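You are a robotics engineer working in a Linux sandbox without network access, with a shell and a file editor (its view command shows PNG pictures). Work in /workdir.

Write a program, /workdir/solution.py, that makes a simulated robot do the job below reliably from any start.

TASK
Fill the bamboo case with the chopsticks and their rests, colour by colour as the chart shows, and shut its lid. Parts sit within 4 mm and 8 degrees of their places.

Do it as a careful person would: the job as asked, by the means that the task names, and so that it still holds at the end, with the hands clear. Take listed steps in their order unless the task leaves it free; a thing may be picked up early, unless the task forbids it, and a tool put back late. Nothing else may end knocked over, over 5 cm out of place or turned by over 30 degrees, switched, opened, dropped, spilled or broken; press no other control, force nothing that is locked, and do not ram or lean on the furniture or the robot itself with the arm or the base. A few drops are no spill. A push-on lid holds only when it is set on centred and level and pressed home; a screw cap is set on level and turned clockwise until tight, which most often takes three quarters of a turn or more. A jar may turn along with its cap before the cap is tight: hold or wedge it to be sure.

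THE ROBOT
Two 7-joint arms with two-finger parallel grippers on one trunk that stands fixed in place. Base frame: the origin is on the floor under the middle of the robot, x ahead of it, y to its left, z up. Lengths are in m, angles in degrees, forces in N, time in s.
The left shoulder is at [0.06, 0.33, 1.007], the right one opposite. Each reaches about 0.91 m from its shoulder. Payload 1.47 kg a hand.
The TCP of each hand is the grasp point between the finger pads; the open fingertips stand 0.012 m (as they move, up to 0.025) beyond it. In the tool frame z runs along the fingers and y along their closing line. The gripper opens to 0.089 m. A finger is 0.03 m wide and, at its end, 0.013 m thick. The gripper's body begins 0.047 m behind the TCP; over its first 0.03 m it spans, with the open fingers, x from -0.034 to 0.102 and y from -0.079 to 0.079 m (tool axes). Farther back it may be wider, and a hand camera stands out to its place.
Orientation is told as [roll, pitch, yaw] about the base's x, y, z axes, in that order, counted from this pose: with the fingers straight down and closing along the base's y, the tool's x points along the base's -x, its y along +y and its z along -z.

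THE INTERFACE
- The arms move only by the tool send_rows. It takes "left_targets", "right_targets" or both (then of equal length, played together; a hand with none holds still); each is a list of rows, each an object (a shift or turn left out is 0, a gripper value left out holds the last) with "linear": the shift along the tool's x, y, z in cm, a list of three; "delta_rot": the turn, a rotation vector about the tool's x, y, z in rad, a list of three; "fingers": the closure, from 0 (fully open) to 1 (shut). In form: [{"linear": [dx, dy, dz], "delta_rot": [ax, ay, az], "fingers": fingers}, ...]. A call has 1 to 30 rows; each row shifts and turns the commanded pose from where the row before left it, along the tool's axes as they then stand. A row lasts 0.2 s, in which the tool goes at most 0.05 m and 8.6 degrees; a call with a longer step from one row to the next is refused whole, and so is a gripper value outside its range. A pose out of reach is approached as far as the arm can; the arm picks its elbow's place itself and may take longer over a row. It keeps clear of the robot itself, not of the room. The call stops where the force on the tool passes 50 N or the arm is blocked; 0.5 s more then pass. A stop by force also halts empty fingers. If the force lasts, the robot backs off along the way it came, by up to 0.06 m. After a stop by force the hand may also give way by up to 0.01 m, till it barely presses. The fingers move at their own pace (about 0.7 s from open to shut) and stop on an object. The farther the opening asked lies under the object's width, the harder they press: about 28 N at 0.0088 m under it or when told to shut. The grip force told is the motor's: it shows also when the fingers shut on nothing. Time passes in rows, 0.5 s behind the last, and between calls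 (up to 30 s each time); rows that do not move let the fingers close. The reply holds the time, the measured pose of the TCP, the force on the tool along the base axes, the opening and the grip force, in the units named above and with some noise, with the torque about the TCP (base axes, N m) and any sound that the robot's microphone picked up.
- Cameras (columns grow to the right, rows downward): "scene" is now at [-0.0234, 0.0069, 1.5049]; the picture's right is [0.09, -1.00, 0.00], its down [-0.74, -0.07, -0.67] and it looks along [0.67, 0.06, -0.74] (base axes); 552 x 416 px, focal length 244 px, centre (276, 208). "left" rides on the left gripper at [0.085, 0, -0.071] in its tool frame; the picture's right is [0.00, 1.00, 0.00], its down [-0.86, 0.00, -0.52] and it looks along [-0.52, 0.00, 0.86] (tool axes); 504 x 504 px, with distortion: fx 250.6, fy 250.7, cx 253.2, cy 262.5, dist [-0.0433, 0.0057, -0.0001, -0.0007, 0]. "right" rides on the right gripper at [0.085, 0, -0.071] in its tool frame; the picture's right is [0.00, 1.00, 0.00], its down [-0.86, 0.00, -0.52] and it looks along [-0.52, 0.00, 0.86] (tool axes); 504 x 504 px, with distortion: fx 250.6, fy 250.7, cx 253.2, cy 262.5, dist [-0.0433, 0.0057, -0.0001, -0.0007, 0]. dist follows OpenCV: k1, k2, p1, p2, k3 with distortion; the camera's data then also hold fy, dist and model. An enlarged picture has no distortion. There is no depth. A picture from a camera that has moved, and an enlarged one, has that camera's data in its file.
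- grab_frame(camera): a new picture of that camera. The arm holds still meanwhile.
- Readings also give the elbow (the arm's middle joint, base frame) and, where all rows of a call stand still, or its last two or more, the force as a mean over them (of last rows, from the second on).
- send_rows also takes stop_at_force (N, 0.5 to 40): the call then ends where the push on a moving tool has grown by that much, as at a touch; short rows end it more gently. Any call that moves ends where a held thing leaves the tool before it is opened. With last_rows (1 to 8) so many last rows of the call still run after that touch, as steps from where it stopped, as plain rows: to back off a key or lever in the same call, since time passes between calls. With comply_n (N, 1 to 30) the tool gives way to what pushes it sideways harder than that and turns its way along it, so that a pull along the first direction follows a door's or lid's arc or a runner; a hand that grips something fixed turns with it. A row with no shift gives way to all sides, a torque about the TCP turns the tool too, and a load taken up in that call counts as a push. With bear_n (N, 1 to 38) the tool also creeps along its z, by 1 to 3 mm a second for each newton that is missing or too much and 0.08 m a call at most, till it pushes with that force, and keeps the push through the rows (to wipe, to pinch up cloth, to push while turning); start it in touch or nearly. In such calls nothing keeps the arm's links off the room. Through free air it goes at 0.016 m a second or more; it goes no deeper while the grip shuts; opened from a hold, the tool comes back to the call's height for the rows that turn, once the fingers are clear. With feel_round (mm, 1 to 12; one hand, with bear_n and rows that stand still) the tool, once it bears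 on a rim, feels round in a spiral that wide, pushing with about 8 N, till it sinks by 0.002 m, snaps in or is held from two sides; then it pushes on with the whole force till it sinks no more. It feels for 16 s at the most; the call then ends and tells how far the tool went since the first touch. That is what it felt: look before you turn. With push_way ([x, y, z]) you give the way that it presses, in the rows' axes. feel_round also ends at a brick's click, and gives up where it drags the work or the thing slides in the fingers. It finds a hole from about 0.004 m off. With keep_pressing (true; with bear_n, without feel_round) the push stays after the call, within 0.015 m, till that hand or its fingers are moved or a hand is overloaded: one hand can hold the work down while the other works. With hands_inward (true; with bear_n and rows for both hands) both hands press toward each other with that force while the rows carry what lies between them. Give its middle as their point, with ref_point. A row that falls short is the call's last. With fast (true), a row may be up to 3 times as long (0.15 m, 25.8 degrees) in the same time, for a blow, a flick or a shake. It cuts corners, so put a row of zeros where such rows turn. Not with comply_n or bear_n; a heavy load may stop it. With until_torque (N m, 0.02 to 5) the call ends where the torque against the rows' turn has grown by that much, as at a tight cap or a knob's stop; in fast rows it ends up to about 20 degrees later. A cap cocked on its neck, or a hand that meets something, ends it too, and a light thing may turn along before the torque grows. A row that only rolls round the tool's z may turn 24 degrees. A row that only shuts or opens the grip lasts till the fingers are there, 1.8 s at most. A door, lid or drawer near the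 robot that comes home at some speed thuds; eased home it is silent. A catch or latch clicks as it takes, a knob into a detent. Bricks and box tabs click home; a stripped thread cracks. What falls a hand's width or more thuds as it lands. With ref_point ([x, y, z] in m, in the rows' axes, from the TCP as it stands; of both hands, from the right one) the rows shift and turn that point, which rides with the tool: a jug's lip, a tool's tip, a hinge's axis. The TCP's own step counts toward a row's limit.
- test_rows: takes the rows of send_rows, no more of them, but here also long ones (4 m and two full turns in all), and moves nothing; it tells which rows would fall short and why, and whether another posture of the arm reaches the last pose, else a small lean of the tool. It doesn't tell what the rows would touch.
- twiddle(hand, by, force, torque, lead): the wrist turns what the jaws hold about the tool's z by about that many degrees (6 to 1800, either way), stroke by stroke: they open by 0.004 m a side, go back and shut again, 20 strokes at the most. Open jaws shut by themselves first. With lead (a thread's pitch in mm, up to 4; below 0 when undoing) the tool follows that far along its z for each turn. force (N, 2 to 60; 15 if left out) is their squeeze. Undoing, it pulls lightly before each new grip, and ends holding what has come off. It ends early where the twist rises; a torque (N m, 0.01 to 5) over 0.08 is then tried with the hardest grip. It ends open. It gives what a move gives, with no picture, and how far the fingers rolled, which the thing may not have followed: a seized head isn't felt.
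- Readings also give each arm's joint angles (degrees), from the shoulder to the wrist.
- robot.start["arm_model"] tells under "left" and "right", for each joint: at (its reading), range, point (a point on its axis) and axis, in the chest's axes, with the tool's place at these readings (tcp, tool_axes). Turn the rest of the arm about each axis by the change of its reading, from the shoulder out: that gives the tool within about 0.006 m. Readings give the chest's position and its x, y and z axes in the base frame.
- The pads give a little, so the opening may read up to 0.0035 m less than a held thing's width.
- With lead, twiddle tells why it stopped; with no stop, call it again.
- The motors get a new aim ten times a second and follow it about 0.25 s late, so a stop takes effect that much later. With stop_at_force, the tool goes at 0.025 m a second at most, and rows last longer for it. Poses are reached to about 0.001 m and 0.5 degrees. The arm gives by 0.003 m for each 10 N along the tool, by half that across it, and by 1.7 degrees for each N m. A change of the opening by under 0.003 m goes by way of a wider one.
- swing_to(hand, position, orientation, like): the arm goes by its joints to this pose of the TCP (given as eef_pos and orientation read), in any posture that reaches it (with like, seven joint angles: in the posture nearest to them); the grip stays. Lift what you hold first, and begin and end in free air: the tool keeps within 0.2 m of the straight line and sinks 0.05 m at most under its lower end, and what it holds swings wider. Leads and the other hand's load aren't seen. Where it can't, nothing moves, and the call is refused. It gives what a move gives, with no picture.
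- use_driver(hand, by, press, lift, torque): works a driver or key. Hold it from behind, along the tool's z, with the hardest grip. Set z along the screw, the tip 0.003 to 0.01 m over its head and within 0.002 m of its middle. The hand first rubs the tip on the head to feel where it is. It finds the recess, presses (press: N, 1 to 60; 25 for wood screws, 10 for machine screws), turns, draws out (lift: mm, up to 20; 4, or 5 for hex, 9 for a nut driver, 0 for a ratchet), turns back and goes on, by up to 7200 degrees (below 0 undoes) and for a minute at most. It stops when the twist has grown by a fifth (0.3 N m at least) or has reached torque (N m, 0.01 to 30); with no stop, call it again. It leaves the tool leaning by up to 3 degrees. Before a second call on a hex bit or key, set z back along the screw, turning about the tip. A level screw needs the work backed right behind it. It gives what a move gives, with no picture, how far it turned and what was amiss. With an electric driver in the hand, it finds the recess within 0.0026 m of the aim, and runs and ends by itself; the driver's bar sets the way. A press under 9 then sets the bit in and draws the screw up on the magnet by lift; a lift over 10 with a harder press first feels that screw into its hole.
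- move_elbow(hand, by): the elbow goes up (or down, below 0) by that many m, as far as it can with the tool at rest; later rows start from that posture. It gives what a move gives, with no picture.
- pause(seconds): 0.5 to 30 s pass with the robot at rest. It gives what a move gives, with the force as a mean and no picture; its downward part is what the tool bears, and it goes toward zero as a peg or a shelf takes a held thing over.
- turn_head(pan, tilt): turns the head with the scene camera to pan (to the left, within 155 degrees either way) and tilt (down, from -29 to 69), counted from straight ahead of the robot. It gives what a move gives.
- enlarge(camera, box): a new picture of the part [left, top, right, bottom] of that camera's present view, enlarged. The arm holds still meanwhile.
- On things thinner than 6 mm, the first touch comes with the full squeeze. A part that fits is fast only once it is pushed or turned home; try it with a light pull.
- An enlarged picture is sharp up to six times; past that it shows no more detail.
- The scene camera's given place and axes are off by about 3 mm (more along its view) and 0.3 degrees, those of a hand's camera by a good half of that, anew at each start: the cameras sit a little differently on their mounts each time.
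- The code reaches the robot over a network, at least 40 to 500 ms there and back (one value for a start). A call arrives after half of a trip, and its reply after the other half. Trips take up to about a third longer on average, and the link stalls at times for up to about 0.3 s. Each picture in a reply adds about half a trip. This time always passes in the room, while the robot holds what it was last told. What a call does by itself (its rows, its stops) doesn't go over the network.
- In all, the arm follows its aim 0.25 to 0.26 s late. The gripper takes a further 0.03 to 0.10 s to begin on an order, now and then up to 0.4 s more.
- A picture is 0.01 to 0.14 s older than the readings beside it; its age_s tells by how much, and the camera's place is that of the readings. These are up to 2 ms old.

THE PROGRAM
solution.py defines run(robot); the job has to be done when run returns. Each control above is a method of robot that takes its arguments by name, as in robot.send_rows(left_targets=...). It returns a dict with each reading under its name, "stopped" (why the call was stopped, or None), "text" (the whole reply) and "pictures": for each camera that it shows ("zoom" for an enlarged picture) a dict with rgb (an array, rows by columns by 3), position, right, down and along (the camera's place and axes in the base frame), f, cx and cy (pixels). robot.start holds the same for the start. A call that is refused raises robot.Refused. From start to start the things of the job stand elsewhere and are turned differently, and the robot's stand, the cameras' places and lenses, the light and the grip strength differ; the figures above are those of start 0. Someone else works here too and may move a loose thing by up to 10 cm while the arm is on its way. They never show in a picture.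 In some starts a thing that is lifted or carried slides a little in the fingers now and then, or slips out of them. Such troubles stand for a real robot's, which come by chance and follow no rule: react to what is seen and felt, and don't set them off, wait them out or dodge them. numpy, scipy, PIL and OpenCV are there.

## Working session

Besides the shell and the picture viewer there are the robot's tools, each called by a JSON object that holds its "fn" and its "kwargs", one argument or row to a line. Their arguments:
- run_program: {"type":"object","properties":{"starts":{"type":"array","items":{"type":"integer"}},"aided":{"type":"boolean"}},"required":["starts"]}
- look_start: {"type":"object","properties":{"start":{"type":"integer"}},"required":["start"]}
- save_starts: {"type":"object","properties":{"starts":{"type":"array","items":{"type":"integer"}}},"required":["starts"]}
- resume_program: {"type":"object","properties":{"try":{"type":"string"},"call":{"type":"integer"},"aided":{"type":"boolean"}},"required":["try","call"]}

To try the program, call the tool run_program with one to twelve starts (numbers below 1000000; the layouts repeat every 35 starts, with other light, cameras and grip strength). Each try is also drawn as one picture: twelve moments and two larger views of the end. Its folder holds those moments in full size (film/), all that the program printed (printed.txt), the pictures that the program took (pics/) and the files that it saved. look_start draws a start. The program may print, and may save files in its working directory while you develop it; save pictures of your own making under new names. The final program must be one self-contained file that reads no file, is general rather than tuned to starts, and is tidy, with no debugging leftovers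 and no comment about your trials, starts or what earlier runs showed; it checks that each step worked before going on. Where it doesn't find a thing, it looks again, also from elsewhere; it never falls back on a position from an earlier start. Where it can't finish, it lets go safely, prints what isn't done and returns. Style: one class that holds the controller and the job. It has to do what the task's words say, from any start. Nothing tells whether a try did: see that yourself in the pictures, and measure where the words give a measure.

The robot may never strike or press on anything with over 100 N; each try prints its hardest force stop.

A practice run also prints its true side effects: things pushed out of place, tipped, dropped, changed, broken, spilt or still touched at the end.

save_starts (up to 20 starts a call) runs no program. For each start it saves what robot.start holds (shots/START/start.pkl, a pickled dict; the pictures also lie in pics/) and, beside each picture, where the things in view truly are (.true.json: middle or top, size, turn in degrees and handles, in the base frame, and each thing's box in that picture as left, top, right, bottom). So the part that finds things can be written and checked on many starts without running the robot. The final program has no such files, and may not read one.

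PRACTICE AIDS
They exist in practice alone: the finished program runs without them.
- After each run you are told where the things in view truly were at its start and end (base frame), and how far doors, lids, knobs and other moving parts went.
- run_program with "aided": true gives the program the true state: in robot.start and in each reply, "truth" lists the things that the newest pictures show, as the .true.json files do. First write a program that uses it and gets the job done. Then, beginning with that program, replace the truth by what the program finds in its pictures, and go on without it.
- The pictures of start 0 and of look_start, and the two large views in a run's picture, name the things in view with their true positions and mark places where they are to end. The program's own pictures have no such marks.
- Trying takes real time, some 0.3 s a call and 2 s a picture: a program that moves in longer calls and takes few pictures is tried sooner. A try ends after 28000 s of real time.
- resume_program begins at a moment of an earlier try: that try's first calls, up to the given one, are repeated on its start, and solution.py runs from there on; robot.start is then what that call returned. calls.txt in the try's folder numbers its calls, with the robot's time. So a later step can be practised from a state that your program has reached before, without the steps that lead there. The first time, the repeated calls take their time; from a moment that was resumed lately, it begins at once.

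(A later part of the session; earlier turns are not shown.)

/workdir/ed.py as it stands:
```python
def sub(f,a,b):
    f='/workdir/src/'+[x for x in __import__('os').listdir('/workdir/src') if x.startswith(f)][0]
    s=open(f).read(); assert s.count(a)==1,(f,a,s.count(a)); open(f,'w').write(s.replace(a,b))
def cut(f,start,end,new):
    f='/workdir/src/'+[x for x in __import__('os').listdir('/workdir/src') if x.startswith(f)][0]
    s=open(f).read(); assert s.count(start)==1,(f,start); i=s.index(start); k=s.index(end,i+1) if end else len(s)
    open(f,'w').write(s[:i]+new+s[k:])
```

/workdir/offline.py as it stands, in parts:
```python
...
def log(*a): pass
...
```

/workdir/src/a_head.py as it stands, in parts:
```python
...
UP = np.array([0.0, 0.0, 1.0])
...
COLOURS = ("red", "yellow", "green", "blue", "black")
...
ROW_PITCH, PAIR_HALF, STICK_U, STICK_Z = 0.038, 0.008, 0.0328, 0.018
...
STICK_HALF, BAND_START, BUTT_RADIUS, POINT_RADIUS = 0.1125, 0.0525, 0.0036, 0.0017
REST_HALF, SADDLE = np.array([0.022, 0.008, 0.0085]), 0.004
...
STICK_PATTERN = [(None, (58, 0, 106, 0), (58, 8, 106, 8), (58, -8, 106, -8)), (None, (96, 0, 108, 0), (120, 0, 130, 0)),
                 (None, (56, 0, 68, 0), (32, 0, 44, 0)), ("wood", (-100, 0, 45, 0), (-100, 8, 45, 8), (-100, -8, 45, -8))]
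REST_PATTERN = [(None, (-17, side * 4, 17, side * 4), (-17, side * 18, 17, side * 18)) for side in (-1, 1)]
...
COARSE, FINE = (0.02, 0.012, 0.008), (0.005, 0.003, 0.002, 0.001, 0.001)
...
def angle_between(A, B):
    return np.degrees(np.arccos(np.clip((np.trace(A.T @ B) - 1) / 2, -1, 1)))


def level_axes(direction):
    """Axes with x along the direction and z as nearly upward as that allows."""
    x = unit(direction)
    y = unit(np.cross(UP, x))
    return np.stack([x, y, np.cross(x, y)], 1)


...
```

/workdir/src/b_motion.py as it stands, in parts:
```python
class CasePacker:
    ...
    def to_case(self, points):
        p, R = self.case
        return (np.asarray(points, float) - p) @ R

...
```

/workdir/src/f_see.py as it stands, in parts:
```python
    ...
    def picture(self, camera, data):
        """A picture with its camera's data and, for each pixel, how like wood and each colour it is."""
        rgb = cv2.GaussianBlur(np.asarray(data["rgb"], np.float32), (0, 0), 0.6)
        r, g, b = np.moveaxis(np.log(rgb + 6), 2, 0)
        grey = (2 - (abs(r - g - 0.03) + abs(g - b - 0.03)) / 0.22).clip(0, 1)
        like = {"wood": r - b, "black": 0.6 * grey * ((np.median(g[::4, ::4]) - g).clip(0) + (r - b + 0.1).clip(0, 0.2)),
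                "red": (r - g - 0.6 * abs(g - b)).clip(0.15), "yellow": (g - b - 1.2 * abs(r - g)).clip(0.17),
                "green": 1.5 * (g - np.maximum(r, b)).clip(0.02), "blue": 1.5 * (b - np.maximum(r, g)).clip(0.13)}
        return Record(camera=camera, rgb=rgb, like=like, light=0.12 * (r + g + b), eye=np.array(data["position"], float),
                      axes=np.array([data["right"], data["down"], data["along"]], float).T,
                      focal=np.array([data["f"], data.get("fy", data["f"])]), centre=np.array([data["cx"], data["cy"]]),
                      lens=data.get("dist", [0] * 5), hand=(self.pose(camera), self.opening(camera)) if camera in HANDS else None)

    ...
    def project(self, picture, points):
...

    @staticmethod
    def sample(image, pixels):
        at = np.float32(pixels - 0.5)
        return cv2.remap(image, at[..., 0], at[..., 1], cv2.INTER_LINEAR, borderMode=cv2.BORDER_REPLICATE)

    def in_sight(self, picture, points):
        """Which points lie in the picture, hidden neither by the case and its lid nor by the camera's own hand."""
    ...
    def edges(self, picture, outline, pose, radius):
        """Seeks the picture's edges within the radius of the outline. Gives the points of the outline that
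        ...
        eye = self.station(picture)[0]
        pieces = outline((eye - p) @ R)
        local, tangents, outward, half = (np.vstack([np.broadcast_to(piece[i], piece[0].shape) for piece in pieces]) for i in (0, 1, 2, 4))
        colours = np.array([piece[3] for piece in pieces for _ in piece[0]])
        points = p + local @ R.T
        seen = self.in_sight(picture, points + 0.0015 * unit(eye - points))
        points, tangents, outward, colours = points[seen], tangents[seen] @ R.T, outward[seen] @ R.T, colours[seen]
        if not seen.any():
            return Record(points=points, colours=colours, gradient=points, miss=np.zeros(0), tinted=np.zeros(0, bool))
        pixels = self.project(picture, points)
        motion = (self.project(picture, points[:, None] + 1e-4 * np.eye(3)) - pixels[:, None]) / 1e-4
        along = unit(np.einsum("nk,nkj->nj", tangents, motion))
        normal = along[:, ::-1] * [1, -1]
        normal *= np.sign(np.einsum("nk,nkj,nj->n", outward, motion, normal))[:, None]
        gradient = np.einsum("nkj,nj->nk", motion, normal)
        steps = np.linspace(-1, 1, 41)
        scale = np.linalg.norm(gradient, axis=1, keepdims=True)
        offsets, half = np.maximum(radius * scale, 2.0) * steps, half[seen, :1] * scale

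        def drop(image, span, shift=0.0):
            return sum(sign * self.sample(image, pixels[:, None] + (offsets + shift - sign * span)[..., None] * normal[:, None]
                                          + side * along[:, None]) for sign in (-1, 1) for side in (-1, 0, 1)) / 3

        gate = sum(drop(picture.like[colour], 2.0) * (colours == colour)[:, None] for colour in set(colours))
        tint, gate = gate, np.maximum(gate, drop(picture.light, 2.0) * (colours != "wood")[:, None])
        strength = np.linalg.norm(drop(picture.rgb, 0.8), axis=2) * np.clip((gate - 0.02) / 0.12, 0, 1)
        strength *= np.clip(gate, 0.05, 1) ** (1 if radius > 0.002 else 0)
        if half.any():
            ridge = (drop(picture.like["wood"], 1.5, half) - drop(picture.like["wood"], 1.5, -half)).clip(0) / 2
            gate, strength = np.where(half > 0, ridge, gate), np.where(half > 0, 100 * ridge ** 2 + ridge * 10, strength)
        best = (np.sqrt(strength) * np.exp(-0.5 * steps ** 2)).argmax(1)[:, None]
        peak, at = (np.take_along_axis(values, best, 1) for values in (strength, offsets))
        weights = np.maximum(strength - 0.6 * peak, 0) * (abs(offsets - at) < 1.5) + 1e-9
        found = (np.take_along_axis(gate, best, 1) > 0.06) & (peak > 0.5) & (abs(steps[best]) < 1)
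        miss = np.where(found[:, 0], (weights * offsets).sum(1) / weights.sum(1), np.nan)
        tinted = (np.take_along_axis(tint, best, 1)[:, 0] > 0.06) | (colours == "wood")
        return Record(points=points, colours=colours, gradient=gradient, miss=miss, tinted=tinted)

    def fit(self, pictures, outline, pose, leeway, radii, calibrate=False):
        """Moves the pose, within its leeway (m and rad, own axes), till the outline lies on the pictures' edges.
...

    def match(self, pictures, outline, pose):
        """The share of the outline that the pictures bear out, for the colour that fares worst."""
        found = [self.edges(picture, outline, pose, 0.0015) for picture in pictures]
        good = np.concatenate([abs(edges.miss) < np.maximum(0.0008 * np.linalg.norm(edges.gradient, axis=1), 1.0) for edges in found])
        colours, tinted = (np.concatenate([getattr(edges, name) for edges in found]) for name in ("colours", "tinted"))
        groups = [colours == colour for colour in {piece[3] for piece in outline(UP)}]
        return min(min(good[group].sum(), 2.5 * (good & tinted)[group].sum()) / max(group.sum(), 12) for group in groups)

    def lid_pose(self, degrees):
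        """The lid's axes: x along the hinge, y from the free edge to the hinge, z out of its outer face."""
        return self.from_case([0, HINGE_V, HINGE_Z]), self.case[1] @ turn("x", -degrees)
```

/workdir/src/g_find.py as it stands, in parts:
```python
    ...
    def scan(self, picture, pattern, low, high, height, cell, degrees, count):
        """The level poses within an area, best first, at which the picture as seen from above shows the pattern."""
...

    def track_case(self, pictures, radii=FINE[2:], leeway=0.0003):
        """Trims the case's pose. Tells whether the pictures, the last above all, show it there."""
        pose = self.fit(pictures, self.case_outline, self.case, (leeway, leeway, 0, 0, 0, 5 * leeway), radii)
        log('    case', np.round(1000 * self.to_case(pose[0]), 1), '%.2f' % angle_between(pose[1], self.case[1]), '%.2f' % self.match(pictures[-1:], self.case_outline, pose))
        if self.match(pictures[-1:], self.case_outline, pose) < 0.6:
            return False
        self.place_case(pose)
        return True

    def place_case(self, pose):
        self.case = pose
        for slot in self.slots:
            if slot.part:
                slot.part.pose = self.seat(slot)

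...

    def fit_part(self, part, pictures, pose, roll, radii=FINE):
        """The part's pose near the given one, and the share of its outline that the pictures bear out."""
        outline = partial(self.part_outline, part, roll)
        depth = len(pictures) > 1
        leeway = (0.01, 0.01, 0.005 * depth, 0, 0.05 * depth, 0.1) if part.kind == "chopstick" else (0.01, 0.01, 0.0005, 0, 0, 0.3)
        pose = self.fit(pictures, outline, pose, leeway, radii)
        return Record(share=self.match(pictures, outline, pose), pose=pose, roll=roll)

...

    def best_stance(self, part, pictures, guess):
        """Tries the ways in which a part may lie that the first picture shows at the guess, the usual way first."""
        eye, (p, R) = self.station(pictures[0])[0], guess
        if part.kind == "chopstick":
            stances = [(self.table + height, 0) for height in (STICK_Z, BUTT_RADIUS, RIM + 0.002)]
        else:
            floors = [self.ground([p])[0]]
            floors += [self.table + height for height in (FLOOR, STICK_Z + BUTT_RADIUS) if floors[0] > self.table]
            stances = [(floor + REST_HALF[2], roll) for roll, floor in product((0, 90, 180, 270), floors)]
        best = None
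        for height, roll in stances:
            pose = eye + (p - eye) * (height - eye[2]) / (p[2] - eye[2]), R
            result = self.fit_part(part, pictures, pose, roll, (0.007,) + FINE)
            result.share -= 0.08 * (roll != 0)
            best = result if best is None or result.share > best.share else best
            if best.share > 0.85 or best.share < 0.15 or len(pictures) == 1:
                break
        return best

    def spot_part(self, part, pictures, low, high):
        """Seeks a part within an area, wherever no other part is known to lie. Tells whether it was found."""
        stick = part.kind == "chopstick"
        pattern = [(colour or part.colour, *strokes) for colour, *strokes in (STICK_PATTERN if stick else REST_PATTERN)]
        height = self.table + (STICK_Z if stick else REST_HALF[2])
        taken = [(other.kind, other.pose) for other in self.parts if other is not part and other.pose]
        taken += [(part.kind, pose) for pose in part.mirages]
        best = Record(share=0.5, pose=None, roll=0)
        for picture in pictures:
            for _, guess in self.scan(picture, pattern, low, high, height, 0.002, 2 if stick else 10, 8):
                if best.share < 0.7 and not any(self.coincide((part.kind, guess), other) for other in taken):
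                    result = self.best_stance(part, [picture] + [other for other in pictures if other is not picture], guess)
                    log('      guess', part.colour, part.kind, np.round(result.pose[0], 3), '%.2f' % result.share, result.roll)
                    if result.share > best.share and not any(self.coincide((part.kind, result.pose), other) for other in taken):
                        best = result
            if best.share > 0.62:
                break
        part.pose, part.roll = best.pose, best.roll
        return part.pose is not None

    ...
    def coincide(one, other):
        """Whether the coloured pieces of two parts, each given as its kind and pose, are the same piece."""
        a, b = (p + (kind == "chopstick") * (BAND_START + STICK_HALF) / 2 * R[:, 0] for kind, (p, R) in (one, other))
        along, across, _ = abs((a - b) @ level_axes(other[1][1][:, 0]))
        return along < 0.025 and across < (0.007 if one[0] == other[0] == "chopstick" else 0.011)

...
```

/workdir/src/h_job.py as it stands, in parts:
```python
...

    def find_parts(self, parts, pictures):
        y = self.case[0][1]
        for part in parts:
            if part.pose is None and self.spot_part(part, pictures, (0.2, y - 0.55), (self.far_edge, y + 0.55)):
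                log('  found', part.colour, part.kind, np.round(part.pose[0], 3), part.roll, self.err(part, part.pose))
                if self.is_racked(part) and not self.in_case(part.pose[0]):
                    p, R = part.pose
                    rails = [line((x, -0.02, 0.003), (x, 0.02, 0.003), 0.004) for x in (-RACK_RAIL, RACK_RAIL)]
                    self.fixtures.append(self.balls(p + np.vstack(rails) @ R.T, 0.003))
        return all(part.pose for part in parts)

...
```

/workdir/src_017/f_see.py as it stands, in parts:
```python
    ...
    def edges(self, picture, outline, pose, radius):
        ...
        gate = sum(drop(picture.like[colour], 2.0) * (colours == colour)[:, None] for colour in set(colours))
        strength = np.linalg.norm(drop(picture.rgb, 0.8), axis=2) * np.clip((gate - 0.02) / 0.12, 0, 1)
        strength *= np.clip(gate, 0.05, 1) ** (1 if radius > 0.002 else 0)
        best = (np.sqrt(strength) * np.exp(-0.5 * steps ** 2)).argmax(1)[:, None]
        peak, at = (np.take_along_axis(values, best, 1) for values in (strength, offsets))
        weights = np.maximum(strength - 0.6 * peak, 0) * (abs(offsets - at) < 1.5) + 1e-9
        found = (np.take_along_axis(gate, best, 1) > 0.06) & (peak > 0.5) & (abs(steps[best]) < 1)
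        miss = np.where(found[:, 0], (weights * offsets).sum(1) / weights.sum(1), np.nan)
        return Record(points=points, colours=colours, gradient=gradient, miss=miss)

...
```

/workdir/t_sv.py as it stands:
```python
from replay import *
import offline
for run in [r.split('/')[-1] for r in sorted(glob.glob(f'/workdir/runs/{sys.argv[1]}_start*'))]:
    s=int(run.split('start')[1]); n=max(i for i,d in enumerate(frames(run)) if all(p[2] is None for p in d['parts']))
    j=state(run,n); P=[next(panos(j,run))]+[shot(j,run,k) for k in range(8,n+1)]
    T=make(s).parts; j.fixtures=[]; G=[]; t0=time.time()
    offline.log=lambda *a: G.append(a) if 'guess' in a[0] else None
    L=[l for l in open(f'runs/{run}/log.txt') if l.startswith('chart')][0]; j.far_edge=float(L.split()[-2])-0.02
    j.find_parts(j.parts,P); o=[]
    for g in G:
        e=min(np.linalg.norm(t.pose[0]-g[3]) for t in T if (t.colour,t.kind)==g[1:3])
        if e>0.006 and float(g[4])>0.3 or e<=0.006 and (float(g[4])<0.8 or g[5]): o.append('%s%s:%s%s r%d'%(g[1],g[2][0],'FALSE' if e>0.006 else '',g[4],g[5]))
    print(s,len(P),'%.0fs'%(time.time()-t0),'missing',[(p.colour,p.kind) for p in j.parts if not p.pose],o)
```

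View /workdir/m.png

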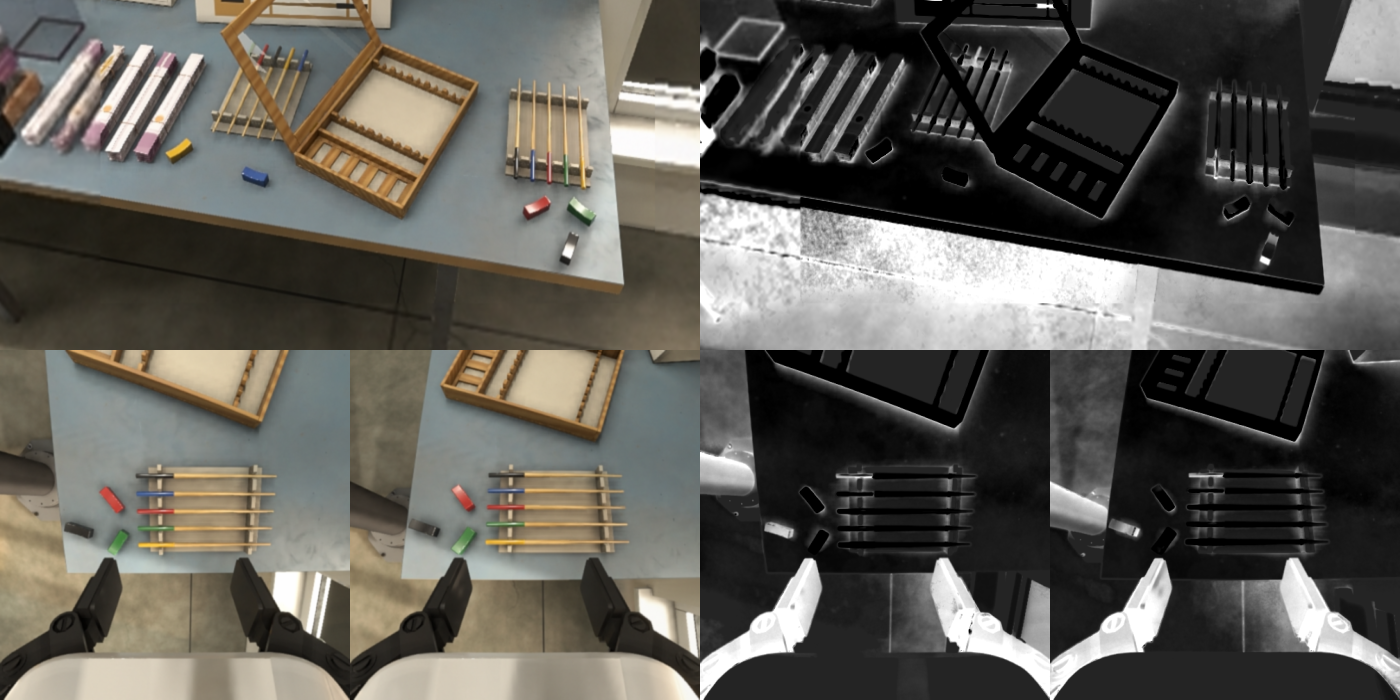

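```bash
cd /workdir && python - <<'E'
from ed import *
# ---- seeing
cut('f','''                "red": (r - g''','''        return Record(camera=camera''','''                "red": (r - g - 0.6 * abs(g - b) - 0.15).clip(0), "yellow": (g - b - 1.2 * abs(r - g) - 0.17).clip(0),
                "green": 1.5 * (g - np.maximum(r, b) - 0.02).clip(0), "blue": 1.5 * (b - np.maximum(r, g) - 0.13).clip(0)}
''')
sub('f','''        tint, gate = gate, np.maximum(''','''        gate = np.maximum(''')
sub('f',''', tinted=np.zeros(0, bool))''',')')
sub('f','''        tinted = (np.take_along_axis(tint, best, 1)[:, 0] > 0.06) | (colours == "wood")
        return Record(points=points, colours=colours, gradient=gradient, miss=miss, tinted=tinted)''','''        return Record(points=points, colours=colours, gradient=gradient, miss=miss)''')
cut('f','''    def match(''','''    def lid_pose''','''    def match(self, pictures, outline, pose, doubt=0.0):
        """The share of the outline that the pictures bear out, for the colour that fares worst.
        Where little of it is in sight, the share leans toward the doubt."""
        found = [self.edges(picture, outline, pose, 0.0015) for picture in pictures]
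        good = np.concatenate([abs(edges.miss) < np.maximum(0.001 * np.linalg.norm(edges.gradient, axis=1), 1.0) for edges in found])
        groups = [np.concatenate([edges.colours == colour for edges in found]) for colour in {piece[3] for piece in outline(UP)}]
        return min((good[group].sum() + doubt * max(16 - group.sum(), 0)) / max(group.sum(), 16) for group in groups)

''')
sub('f','''        found = [self.edges''','''        found = [self.edges''')
cut('g','    def track_case(','    def place_case(','''    def track_case(self, pictures, radii=FINE[1:], leeway=0.0003):
        """Trims the case's pose. Tells whether the pictures, the last above all, agree with it."""
        pose = self.fit(pictures, self.case_outline, self.case, (leeway, leeway, 0, 0, 0, 5 * leeway), radii)
        log('    case', np.round(1000 * self.to_case(pose[0]), 1), '%.2f' % angle_between(pose[1], self.case[1]), '%.2f' % self.match(pictures[-1:], self.case_outline, pose, 1.0))
        if self.match(pictures[-1:], self.case_outline, pose, doubt=1.0) < 0.55:
            return False
        self.place_case(pose)
        return True

''')
cut('g','    def fit_part(','    def best_stance(','''    def colour_at(self, kind, pictures, pose):
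        """The colour that the pictures show where a part of this kind would have its own, or None."""
        p, R = pose
        xs = np.linspace(BAND_START + 0.005, STICK_HALF - 0.005, 12) if kind == "chopstick" else np.linspace(-0.018, 0.018, 12)
        points = p + xs[:, None] * R[:, 0] + (0.001 if kind == "chopstick" else 0.006) * UP
        seen = np.concatenate([self.in_sight(picture, points) for picture in pictures])
        samples = {colour: np.concatenate([self.sample(picture.like[colour], self.project(picture, points[None]))[0] for picture in pictures])
                   for colour in COLOURS}
        likeness = {colour: np.percentile(samples[colour][seen], 70) if seen.any() else 0.0 for colour in COLOURS}
        log('        colours', np.round(list(likeness.values()), 2)) if 0 else 0
        best = max(COLOURS, key=likeness.get)
        return best if likeness[best] > 0.08 else None

    def fit_part(self, part, pictures, pose, roll, radii=FINE):
        """The part's pose near the given one, and the share of its outline that the pictures bear out."""
        outline = partial(self.part_outline, part, roll)
        depth = len(pictures) > 1
        leeway = (0.01, 0.01, 0.005 * depth, 0, 0.05 * depth, 0.1) if part.kind == "chopstick" else (0.01, 0.01, 0.0005, 0, 0, 0.3)
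        pose = self.fit(pictures, outline, pose, leeway, radii)
        share = self.match(pictures, outline, pose) * (1 if self.colour_at(part.kind, pictures, pose) == part.colour else 0.4)
        return Record(share=share, pose=pose, roll=roll)

''')
cut('g','    def spot_part(','''    @staticmethod
    def coincide''','''    def spot_part(self, part, pictures, low, high, need=0.7):
        """Seeks a part within an area, wherever no other part is known to lie. Tells whether it was found."""
        stick = part.kind == "chopstick"
        pattern = [(colour or part.colour, *strokes) for colour, *strokes in (STICK_PATTERN if stick else REST_PATTERN)]
        height = self.table + (STICK_Z if stick else REST_HALF[2])
        taken = [(other.kind, other.pose) for other in self.parts if other is not part and other.pose]
        best = Record(share=need, pose=None, roll=0)
        for picture in pictures:
            guesses = [guess for _, guess in self.scan(picture, pattern, low, high, height, 0.002, 2 if stick else 10, 60)
                       if self.in_sight(picture, self.hallmark(part.kind, guess)[None] + 0.008 * UP)[0]
                       and not any(self.coincide((part.kind, guess), other) for other in taken)]
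            for guess in guesses[:5]:
                result = self.best_stance(part, [picture] + [other for other in pictures if other is not picture], guess)
                result.share -= 0.2 * any(self.coincide((part.kind, result.pose), (part.kind, pose)) for pose in part.mirages)
                log('      guess', part.colour, part.kind, np.round(result.pose[0], 3), '%.2f' % result.share, result.roll)
                if result.share > best.share and not any(self.coincide((part.kind, result.pose), other) for other in taken):
                    best = result
                if best.share > 0.8:
                    break
            if best.share > 0.8:
                break
        part.pose, part.roll = best.pose, best.roll
        return part.pose is not None

    @staticmethod
    def hallmark(kind, pose):
        """The middle of a part's coloured piece."""
        return pose[0] + (kind == "chopstick") * (BAND_START + STICK_HALF) / 2 * pose[1][:, 0]

''')
cut('g','''    @staticmethod
    def coincide''','''        return along < 0.025''','''    def coincide(self, one, other):
        """Whether the coloured pieces of two parts, each given as its kind and pose, are the same piece."""
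        along, across, _ = abs((self.hallmark(*one) - self.hallmark(*other)) @ level_axes(other[1][1][:, 0]))
''')
cut('h','    def find_parts(','''                log('  found\'''','''    def find_parts(self, parts, pictures, need=0.7):
        y = self.case[0][1]
        for part in sorted(parts, key=lambda part: part.colour == "black"):
            if part.pose is None and self.spot_part(part, pictures, (self.far_edge - 0.6, y - 0.55), (self.far_edge, y + 0.55), need):
''')
E
python t_sv.py 018 | cut -c1-700; python t_ex.py rest 018;python t_ex.py chopstick 018 | head -3
```

```text
Still running in the background as job /tmp/bash_jobs.1000/5059f1f2c22d (pid 4323).
```

```bash
cd /workdir; cat /tmp/bash_jobs.1000/5059f1f2c22d/stdout | tail -80; cat /tmp/bash_jobs.1000/5059f1f2c22d/rc; wc -l src/*.py
```

```text
  121 src/a_head.py
  338 src/b_motion.py
  164 src/c_plan.py
  180 src/d_act.py
   78 src/e_lid.py
  230 src/f_see.py
  163 src/g_find.py
  224 src/h_job.py
 1498 totalcat: /tmp/bash_jobs.1000/5059f1f2c22d/rc: No such file or directory
```

```bash
cd /workdir; cat src/a_head.py src/b_motion.py
```

```text
"""Packs a bamboo gift case with chopsticks and rests as its chart shows, and shuts the lid."""
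from collections import Counter
from contextlib import suppress
from functools import partial, reduce
from itertools import islice, product
from types import SimpleNamespace as Record

import cv2
import numpy as np
from scipy.sparse.csgraph import dijkstra
from scipy.spatial.distance import cdist
from scipy.spatial.transform import Rotation

MM = 0.001
UP = np.array([0.0, 0.0, 1.0])
FINGERS_DOWN = np.diag([-1.0, 1.0, -1.0])
HANDS = {"left": 1, "right": -1}
COLOURS = ("red", "yellow", "green", "blue", "black")

# The arm and its gripper.
UPPER_ARM, FOREARM, FOREARM_KINK = 0.2977, 0.3512, np.radians(12.7)
WRIST_BACK, WRIST_OFFSET = 0.2468, 0.076
FULL_OPENING = 0.0888
HAND_CAMERA = np.array([0.085, 0.0, -0.071])
MOUNT_LEEWAY = (0.003,) * 3 + (0.005,) * 3
HAND_BOXES = MM * np.array([        # x, y, z ranges in tool axes: housing, plug, camera, flange
    [-34, 34, -54, 54, -155, -46], [-56, -30, -20, 20, -120, -78],
    [30, 110, -17, 17, -125, -62], [-42, 42, -50, 50, -230, -150]])

# The case, in its own axes: u from the pockets to the coloured ends, v toward the hinge, z up.
HALF_U, HALF_V, WALL, RIM, FLOOR = 0.153, 0.107, 0.006, 0.0268, 0.0055
DIVIDER_U, DIVIDER_TOP, RAILS_U, TEETH_TOP = -0.0844, 0.0248, (-0.042, 0.108), 0.024
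POCKET_U, POCKET_HALF, POCKET_TOP = -0.1168, (0.0233, 0.00925), 0.0095
ROW_PITCH, PAIR_HALF, STICK_U, STICK_Z = 0.038, 0.008, 0.0328, 0.018
HINGE_V, HINGE_Z, LID_LENGTH, LID_THICK, LID_FRAME, LID_OPEN = 0.1076, 0.0276, 0.213, 0.006, 0.02, 120.0
CASE_BOX = np.array([[-HALF_U, -HALF_V, -1.0], [HALF_U, HALF_V, 1.0]])
CASE_BOXES = np.array(
    [[u - 0.003, u + 0.003, -HALF_V, HALF_V, 0, top] for u, top in (
        (0.003 - HALF_U, RIM), (HALF_U - 0.003, RIM), (DIVIDER_U, DIVIDER_TOP), (RAILS_U[0], TEETH_TOP), (RAILS_U[1], TEETH_TOP))]
    + [[-HALF_U, HALF_U, v - 0.003, v + 0.003, 0, RIM] for v in (0.003 - HALF_V, HALF_V - 0.003)]
    + [[u - 0.0035, u + 0.0035, -HALF_V, HALF_V, 0, POCKET_TOP] for u in (POCKET_U - 0.0268, POCKET_U + 0.0268)]
    + [[-HALF_U, DIVIDER_U, v - 0.00975, v + 0.00975, 0, POCKET_TOP] for v in ROW_PITCH * np.arange(-2.5, 3)])
LID_BOXES = np.array(
    [[u, u + LID_FRAME, -LID_LENGTH, 0, 0, LID_THICK] for u in (-HALF_U, HALF_U - LID_FRAME)]
    + [[-HALF_U, HALF_U, v, v + LID_FRAME, 0, LID_THICK] for v in (-LID_LENGTH, -LID_FRAME)])

# The parts. A chopstick's x runs toward its coloured end, a rest's z toward its saddle.
STICK_HALF, BAND_START, BUTT_RADIUS, POINT_RADIUS = 0.1125, 0.0525, 0.0036, 0.0017
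REST_HALF, SADDLE = np.array([0.022, 0.008, 0.0085]), 0.004
RACK_RAIL, CHART_MIDDLE = 0.074, 0.115
LID_REACH, WEDGE, SLIDE = 0.009, 52.0, 0.038

# Patterns as seen from above: a colour, a stroke (x, y to x, y in mm) that has it, and strokes beside it that don't.
CASE_PATTERN = [("wood", (-140, -104, 140, -104), (-140, -140, 140, -140), (-10, -70, 80, -70)),
                ("wood", (-10, 104, 80, 104), (-10, 65, 80, 65)), ("wood", (150, -95, 150, 95), (190, -95, 190, 95)),
                ("wood", (108, -80, 108, 80), (70, -80, 70, 80)), ("wood", (-42, -80, -42, 80), (0, -80, 0, 80)),
                ("wood", (-84, -80, -84, 80), (0, -80, 0, 80)), ("wood", (-150, -95, -150, 95), (-190, -95, -190, 95))]
STICK_PATTERN = [(None, (58, 0, 106, 0), (58, 8, 106, 8), (58, -8, 106, -8)), (None, (96, 0, 108, 0), (120, 0, 130, 0)),
                 (None, (56, 0, 68, 0), (32, 0, 44, 0)), ("wood", (-100, 0, 45, 0), (-100, 8, 45, 8), (-100, -8, 45, -8))]
REST_PATTERN = [(None, (-17, side * 4, 17, side * 4), (-17, side * 18, 17, side * 18)) for side in (-1, 1)]
REST_PATTERN += [(None, (end * 15, -4, end * 15, 4), (end * 33, -4, end * 33, 4)) for end in (-1, 1)]
COARSE, FINE = (0.02, 0.012, 0.008), (0.005, 0.003, 0.002, 0.001, 0.001)


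def unit(v):
    v = np.asarray(v, float)
    return v / (np.linalg.norm(v, axis=-1, keepdims=True) + 1e-12)


def turn(axis, degrees):
    """The rotation about an axis, given as a vector or as one of "x", "y", "z"."""
    axis = np.eye(3)["xyz".index(axis)] if isinstance(axis, str) else unit(axis)
    return cv2.Rodrigues(axis * np.radians(degrees))[0]


def rotvec(R):
    return Rotation.from_matrix(R).as_rotvec()


def angle_between(A, B):
    return np.degrees(np.arccos(np.clip((np.trace(A.T @ B) - 1) / 2, -1, 1)))


def level_axes(direction):
    """Axes with x along the direction and z as nearly upward as that allows."""
    x = unit(direction)
    y = unit(np.cross(UP, x))
    return np.stack([x, y, np.cross(x, y)], 1)


def line(a, b, step):
    a, b = np.asarray(a, float), np.asarray(b, float)
    return np.linspace(a, b, int(np.linalg.norm(b - a) / step) + 2)


def stick_radius(x):
    return np.interp(x, [-STICK_HALF, BAND_START], [POINT_RADIUS, BUTT_RADIUS])


def fingertip(opening):
    """How far the fingertips stand beyond the TCP: they swing on 55 mm links."""
    return np.sqrt(0.055 ** 2 - (opening / 2 - 0.009) ** 2) - 0.0298


def box_distance(points, low, high):
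    d = np.maximum(low - points, points - high)
    return np.linalg.norm(np.maximum(d, 0), axis=-1) + np.minimum(d.max(-1), 0)


def crosses(points, eye, boxes):
    """Whether a box stands between each point and the eye."""
    way = (eye - points)[:, None] + 1e-12
    a, b = (boxes[:, ::2] - points[:, None]) / way, (boxes[:, 1::2] - points[:, None]) / way
    enter, leave = np.minimum(a, b).max(2), np.maximum(a, b).min(2)
    return (leave > np.maximum(enter, 0) + 0.001).any(1)


def segment_distance(points, a, b):
    t = np.clip((points - a) @ (b - a) / ((b - a) @ (b - a) + 1e-12), 0, 1)
    return np.linalg.norm(points - a - t[..., None] * (b - a), axis=-1)


class CasePacker:
    """Controller and job. A pose is a pair (position, axes) in the base frame."""

    def __init__(self, robot):
        self.robot = robot
        self.reading = robot.start
        chest = np.array(robot.start["chest position"])
        self.shoulder = {h: chest + robot.start["arm_model"][h]["point"][0] for h in HANDS}
        self.aim = {h: self.pose(h) for h in HANDS}
        self.held = dict.fromkeys(HANDS)
        self.easy_joints = {}
        self.mounts = {camera: np.zeros(6) for camera in ("scene", *HANDS)}
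        self.table = None
        self.case = None
        self.lid_angle = LID_OPEN
        self.home = None
        self.far_edge = None
        self.fixtures = []
        self.vacated = []
        self.racked = []
        self.slots = []
        self.parts = [Record(number=number, kind=kind, colour=colour, pose=None, roll=0, in_hand=None, mirages=[], failures=Counter())
                      for number, (kind, colour) in enumerate(product(("chopstick", "chopstick", "rest"), COLOURS))]

    # ------------------------------------------------------------------ moving the arms

    def pose(self, hand):
        turned = Rotation.from_euler("xyz", self.reading[hand + "_orientation"], degrees=True)
        return np.array(self.reading[hand + "_eef_pos"]), turned.as_matrix() @ FINGERS_DOWN

    def opening(self, hand):
        return self.reading[hand + "_grip_width"]

    @staticmethod
    def rows(start, path, step, degrees):
        """Rows that lead from the start through the poses of the path."""
        rows = []
        p, R = start
        for q, S in path:
            spin = rotvec(R.T @ S)
            count = int(max(np.linalg.norm(q - p) / step, np.degrees(np.linalg.norm(spin)) / degrees)) + 1
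            for _ in range(count):
                rows.append({"linear": (100 * R.T @ (q - p) / count).tolist(), "delta_rot": (spin / count).tolist()})
                R = R @ cv2.Rodrigues(spin / count)[0]
            p, R = q, S
        return rows

    def move(self, hand, path, step=0.04, opening=None, touch=None):
        """Follows the path. Tells whether the hand came to its end."""
        rows = self.rows(self.aim[hand], path, step, 8.0) + [{"linear": [0.0, 0.0, 0.0]}]
        if opening is not None:
            rows[0]["fingers"] = float(np.clip(1 - opening / FULL_OPENING, 0, 1))
        options = {"stop_at_force": touch} if touch else {}
        for first in range(0, len(rows), 30):
            self.reading = self.robot.send_rows(**{hand + "_targets": rows[first:first + 30]}, **options)
            if self.reading["stopped"]:
                break
        p, R = self.pose(hand)
        arrived = (not self.reading["stopped"] and np.linalg.norm(p - path[-1][0]) < 0.005
                   and angle_between(R, path[-1][1]) < 2.0)
        if not arrived and not touch: log('    MOVE FAILED', hand, self.reading['stopped'], np.round(1000 * (p - path[-1][0]), 1), '%.1f' % angle_between(R, path[-1][1]), self.reading[hand + '_joint angles'], self.reading[hand + '_contact_force'])
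        if sound(self.reading): log('    SOUND', sound(self.reading))
        self.aim[hand] = path[-1] if arrived else (p, R)
        return arrived

    def creep(self, hand, goal, way, touch):
        """Nears the goal along a line, making up for the arm's sag, till it touches. Gives the way still to go."""
        p, R = goal
        if self.move(hand, [(p + 0.028 * way, R), (p + 0.014 * way, R)], step=0.012):
            sag = self.pose(hand)[0] - self.aim[hand][0]
            log('    sag', np.round(1000 * sag, 1))
            self.move(hand, [(p - 0.7 * sag * (abs(sag) > 0.0005), R)], step=0.004, touch=touch)
        log('    creep', np.round(1000 * (self.pose(hand)[0] - p), 1), self.reading[hand + '_contact_force'], bool(self.reading['stopped']))
        return (self.pose(hand)[0] - p) @ way

    def glide(self, hand, shift, step=0.01, touch=None):
        p, R = self.aim[hand]
        return self.move(hand, [(p + shift, R)], step=step, touch=touch)

    def set_fingers(self, hand, opening):
        closure = float(np.clip(1 - opening / FULL_OPENING, 0, 1))
        self.reading = self.robot.send_rows(**{hand + "_targets": [{"fingers": closure}]})
        return self.opening(hand)

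    # ------------------------------------------------------------------ what the arms can do

    def posture(self, hand, pose):
        """Wrist and elbow of the arm with its elbow up, and the strain (0 is easy) of that posture."""
        p, R = pose
        shoulder, z = self.shoulder[hand], R[:, 2]
        crown = p - WRIST_BACK * z
        forearm = crown - shoulder
        for i in range(3):
            inward = -unit(forearm - (forearm @ z) * z)
            wrist = crown + WRIST_OFFSET * inward
            span = np.linalg.norm(wrist - shoulder)
            if i == 0:
                stretch = span
                if stretch > 0.638 or stretch < 0.2:
                    return None
            along = (wrist - shoulder) / span
            above = unit(UP - along[2] * along)
            x = min((span ** 2 + UPPER_ARM ** 2 - FOREARM ** 2) / (2 * span), UPPER_ARM)
            rise = np.sqrt(UPPER_ARM ** 2 - x ** 2)
            slope = np.arctan2(rise, span - x) + FOREARM_KINK
            forearm = np.cos(slope) * along - np.sin(slope) * above
        bend = np.degrees(np.arccos(np.clip(forearm @ z, -1, 1)))
        twist = np.degrees(np.arccos(np.clip(inward @ R[:, 0], -1, 1)))
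        if bend < 18 or twist < 22 or inward @ (crown - shoulder) > 0:
            return None
        strain = max(0, stretch - 0.61) / 0.03 + max(0, 50 - twist) / 25 + max(0, 30 - bend) / 12
        return Record(crown=crown, wrist=wrist, elbow=shoulder + x * along + rise * above, strain=strain)

    def heading(self, hand, pose):
        """The tool's lean (a rotation vector) and its yaw, unwrapped so that the last joint can follow."""
        p, R = pose
        axis = np.cross(-UP, R[:, 2])
        lean = unit(axis) * np.arctan2(np.linalg.norm(axis), -R[2, 2])
        x = cv2.Rodrigues(-lean)[0] @ R[:, 0]
        reach = p - WRIST_BACK * R[:, 2] - self.shoulder[hand]
        bearing = np.degrees(np.arctan2(reach[1], reach[0]))
        return lean, bearing + (np.degrees(np.arctan2(-x[1], -x[0])) - bearing) % 360

    def blend(self, hand, a, b):
        """Poses from a to b, turning the way that keeps the last joint off its ends."""
        (lean_a, yaw_a), (lean_b, yaw_b) = self.heading(hand, a), self.heading(hand, b)
        turning = abs(yaw_b - yaw_a) + np.degrees(np.linalg.norm(lean_b - lean_a))
        count = int(max(np.linalg.norm(b[0] - a[0]) / 0.03, turning / 7.5)) + 1
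        return [(a[0] + t * (b[0] - a[0]),
                 cv2.Rodrigues(lean_a + t * (lean_b - lean_a))[0] @ turn("z", yaw_a + t * (yaw_b - yaw_a)) @ FINGERS_DOWN)
                for t in np.arange(1, count + 1) / count]

    # ------------------------------------------------------------------ what stands in the way

    def from_case(self, points):
        p, R = self.case
        return p + np.asarray(points, float) @ R.T

    def to_case(self, points):
        p, R = self.case
        return (np.asarray(points, float) - p) @ R

    def in_case(self, point):
        return box_distance(self.to_case(point), *CASE_BOX) < 0

    @staticmethod
    def lid_point(u, radius, depth, degrees):
        """A point of the lid in the case's axes; depth counts from its inner face outward."""
        c, s = np.cos(np.radians(degrees)), np.sin(np.radians(degrees))
        return np.stack(np.broadcast_arrays(u, HINGE_V - radius * c + depth * s, HINGE_Z + radius * s + depth * c), -1)

    @staticmethod
    def balls(points, radius):
        points = np.asarray(points).reshape(-1, 3)
        return np.column_stack([points, np.broadcast_to(radius, len(points))])

    def part_balls(self, part, pose=None):
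        p, R = pose or part.pose
        if part.kind == "chopstick":
            x = np.linspace(-STICK_HALF + 0.002, STICK_HALF - 0.002, 56)
            return self.balls(p + x[:, None] * R[:, 0], stick_radius(x))
        grid = np.array(list(product(np.linspace(-1, 1, 9), (-1, 0, 1), (-1, 0, 1))))
        return self.balls(p + (grid * (REST_HALF - 0.002)) @ R.T, 0.002)

    def lid_balls(self, degrees, step=0.008):
        r = LID_THICK / 2
        u, radius = np.meshgrid(line([r - HALF_U], [HALF_U - r], step), line([r], [LID_LENGTH - r], step))
        return self.balls(self.from_case(self.lid_point(u, radius, r, degrees)), r)

    def obstacles(self, without=None, lid=True):
        """Everything known on the table, as balls (x, y, z, radius)."""
        r = 0.001
        bars = [(side * (HALF_U - WALL / 2), RIM) for side in (-1, 1)]
        bars += [(DIVIDER_U, DIVIDER_TOP)] + [(u, TEETH_TOP) for u in RAILS_U]
        edges = [line((u + e, -HALF_V, top - r), (u + e, HALF_V, top - r), 0.004) for u, top in bars for e in (-0.002, 0.002)]
        edges += [line((-HALF_U, side * v, RIM - r), (HALF_U, side * v, RIM - r), 0.004)
                  for side in (-1, 1) for v in (HALF_V - r, HALF_V - WALL + r)]
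        balls = [self.balls(self.from_case(np.vstack(edges)), r)] + self.fixtures
        balls += [self.part_balls(part) for part in self.parts if part is not without and part.pose]
        return np.vstack(balls + ([self.lid_balls(self.lid_angle)] if lid else []))

    def ground(self, points):
        """The height of the table, or of the case's floor, under the points."""
        u, v, _ = self.to_case(points).T
        inside = (abs(u) < HALF_U) & (abs(v) < HALF_V)
        return self.table + np.where(inside, np.where(u < DIVIDER_U, POCKET_TOP, FLOOR), 0.0)

    @staticmethod
    def finger_distance(local, opening):
        """Distances of points, given in tool axes, from the two fingers."""
        tip = fingertip(opening)
        folded = np.column_stack([abs(local[:, :2]), local[:, 2]])
        thickness = 0.010 + np.clip(0.25 * (tip - local[:, 2]), 0, 0.0033)
        high = np.column_stack(np.broadcast_arrays(0.0155, opening / 2 + thickness, tip))
        return box_distance(folded, np.array([-1, opening / 2, -0.05]), high)

    def headroom(self, pose, opening):
        """How high the fingertips stand over the ground."""
        p, R = pose
        corners = p + np.array([(x, y * (opening / 2 + 0.010), fingertip(opening)) for x in (-0.0145, 0.0145) for y in (-1, 1)]) @ R.T
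        return (corners[:, 2] - self.ground(corners)).min()

    def clearance(self, hand, pose, opening, balls, load=None):
        """The least room round the fingers, the load (a segment in tool axes) and, less a margin, the arm."""
        p, R = pose
        arm = self.posture(hand, pose)
        if arm is None:
            return -1.0
        tip = fingertip(opening)
        room = self.headroom(pose, opening) + 0.001
        boxes = np.vstack([HAND_BOXES, [-0.014, 0.014, -opening / 2 - 0.039, opening / 2 + 0.039, -0.05, tip - 0.038]])
        low, high = boxes[:, ::2], boxes[:, 1::2]
        room = min(room, p[2] + np.minimum(low * R[2], high * R[2]).sum(1).min() - self.table - 0.012)
        local = (balls[:, :3] - p) @ R
        near = (local[:, 0] ** 2 + local[:, 1] ** 2 < 0.17 ** 2) & (local[:, 2] < 0.1)
        if near.any():
            points, radii = local[near], balls[near, 3]
            room = min(room, (self.finger_distance(points, opening) - radii).min())
            back = points[:, 2] < 0.02
            if back.any():
                room = min(room, (box_distance(points[back, None], low, high).min(1) - radii[back]).min() - 0.005)
            if load is not None:
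                room = min(room, (segment_distance(points, load[0], load[1]) - radii).min() - load[2])
        tall = balls[balls[:, 2] > min(arm.crown[2], arm.wrist[2]) - 0.13]
        if len(tall):
            links = ((arm.crown, arm.crown - 0.02 * R[:, 2], 0.062), (arm.crown, arm.wrist, 0.062), (arm.wrist, arm.elbow, 0.07))
            room = min([room] + [(segment_distance(tall[:, :3], a, b) - tall[:, 3]).min() - r - 0.008 for a, b, r in links])
        return min(room, min(arm.crown[2], arm.wrist[2]) - self.table - 0.1)

    def route(self, hand, start, goal, opening, balls, load=None):
        """A short and free path between two poses, or None."""
        def room(pose):
            return self.clearance(hand, pose, opening, balls, load)

        def free(a, b):
            path = self.blend(hand, a, b)
            return all(room(pose) >= need for pose in path[2::4] + path[::4] + path[1::2])

        need = max(-0.004, min(0.012, room(start) - 0.002, room(goal) - 0.002))
        direct = self.blend(hand, start, goal)
        if free(start, goal):
            return direct
        nodes = [start, goal]
        for p, R in (start, direct[len(direct) // 2], goal):
            home = unit((self.shoulder[hand] - p) * [1, 1, 0])
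            turns = [R, start[1], goal[1]] + [turn("z", self.heading(hand, (p, R))[1]) @ FINGERS_DOWN]
            for way, rise, pull, S in product((UP, -R[:, 2]), (0.0, 0.05, 0.11, 0.19), (0.0, 0.07, 0.16), turns):
                via = p + rise * way + pull * home, S
                fresh = all(np.linalg.norm(via[0] - q) > 0.02 or angle_between(S, T) > 10 for q, T in nodes)
                if fresh and via[0][2] >= min(start[0][2], goal[0][2]) - 0.01 and room(via) >= need + 0.003:
                    nodes.append(via)
        places = np.array([np.r_[p, 0.1 * lean, 0.001 * yaw] for p, R in nodes for lean, yaw in [self.heading(hand, (p, R))]])
        lengths = np.linalg.norm(places[:, None] - places, axis=2) + 0.02
        checked = set()
        lengths[0, 1] = lengths[1, 0] = np.inf
        for _ in range(1500):
            before = dijkstra(lengths, indices=1, return_predecessors=True)[1]
            if before[0] < 0:
                break
            chain = [0]
            while chain[-1] != 1:
                chain.append(before[chain[-1]])
            for i, k in zip(chain, chain[1:]):
                if (i, k) not in checked and not free(nodes[i], nodes[k]):
                    lengths[i, k] = lengths[k, i] = np.inf
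                    break
                checked.add((i, k))
            else:
                return [pose for i, k in zip(chain, chain[1:]) for pose in self.blend(hand, nodes[i], nodes[k])]
        return None

    def travel(self, hand, goal, opening=None):
        """Takes the hand, with the part that it holds, round the obstacles to the goal."""
        part = self.held[hand]
        for other in HANDS:
            if other != hand and not np.allclose(goal[0], self.parking(hand)[0]):
                self.park(other)
        opening = None if part else opening
        width = max(opening or 0.0, self.opening(hand))
        for _ in range(2):
            path = self.route(hand, self.aim[hand], goal, width, self.obstacles(without=part), part and self.load(part))
            if path is None: log('    NO ROUTE', hand, self.aim[hand][0], goal[0])
            if path is None or self.move(hand, path, opening=opening):
                return path is not None
            if self.reading["stopped"]:
                break
        return False

    def parking(self, hand):
        spot = np.array([0.33, self.shoulder[hand][1] + 0.23 * HANDS[hand], self.shoulder[hand][2] + 0.04])
        return spot, turn("z", 180.0) @ FINGERS_DOWN

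    def droop(self, hand):
        """How much lower the elbow hangs than the plans take it to."""
        arm = self.posture(hand, self.aim[hand])
        return arm.elbow[2] - self.reading[hand + "_elbow"][2] if arm else 0.0

    def park(self, hand):
        """Takes the hand to the side and brings its arm back to the easy posture."""
        p, _ = goal = self.parking(hand)
        if np.linalg.norm(self.aim[hand][0] - p) < 0.02:
            return
        if not self.travel(hand, goal):
            self.move(hand, [self.backed(self.aim[hand], 0.04, 0.06)], touch=15)
            if not self.travel(hand, goal):
                return
        log('    parked', hand, self.reading[hand + '_joint angles'], '%.3f' % self.droop(hand))
        if not self.held[hand] and abs(np.subtract(self.reading[hand + "_joint angles"], self.easy_joints[hand])).max() > 40:
            with suppress(self.robot.Refused):
                self.reading = self.robot.swing_to(hand=hand, position=p.tolist(), orientation=[0.0, 0.0, 180.0], like=self.easy_joints[hand])
                self.aim[hand] = self.pose(hand)
                log('    swung', self.reading[hand + '_joint angles'], '%.3f' % self.droop(hand), self.reading['stopped'])

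    def unfold(self, hand):
        """The first move: to the side, while the last joint turns toward the middle of its range."""
        (p, R), (q, S) = self.aim[hand], self.parking(hand)
        yaw = self.heading(hand, (p, R))[1]
        joint = HANDS[hand] * self.reading[hand + "_joint angles"][6]
        start = yaw + 360 * round((joint + 180 - yaw) / 360)
        path = [(p + min(1.0, 1.5 * t) * (q - p), turn("z", t * (180 - start)) @ R) for t in np.linspace(0.04, 1, 25)]
        self.move(hand, path + [(q, S)])
        if self.droop(hand) > 0.02:
            self.reading = self.robot.move_elbow(hand=hand, by=float(self.droop(hand)))
        self.easy_joints[hand] = list(self.reading[hand + "_joint angles"])
        log('unfolded', hand, self.easy_joints[hand], '%.3f' % self.droop(hand))

    def viewpoints(self, hand, target, distance, leans):
        """Free poses from which the hand's camera looks at the target."""
        balls, poses = self.obstacles(), []
        for (lean, bearing), yaw in product([(0, 0)] + list(product(leans, range(0, 360, 45))), range(0, 360, 30)):
            sight = turn("z", bearing) @ turn("y", lean) @ turn("z", yaw - bearing) @ FINGERS_DOWN
            R = sight @ turn("y", 21)
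            pose = target - distance * sight[:, 2] - R @ HAND_CAMERA, R
            arm = self.posture(hand, pose)
            if arm and arm.strain < 0.7 and self.clearance(hand, pose, self.opening(hand), balls) > 0.03:
                poses.append(Record(pose=pose, eye=target - distance * sight[:, 2], yaw=self.heading(hand, pose)[1], lean=lean))
        return poses
```

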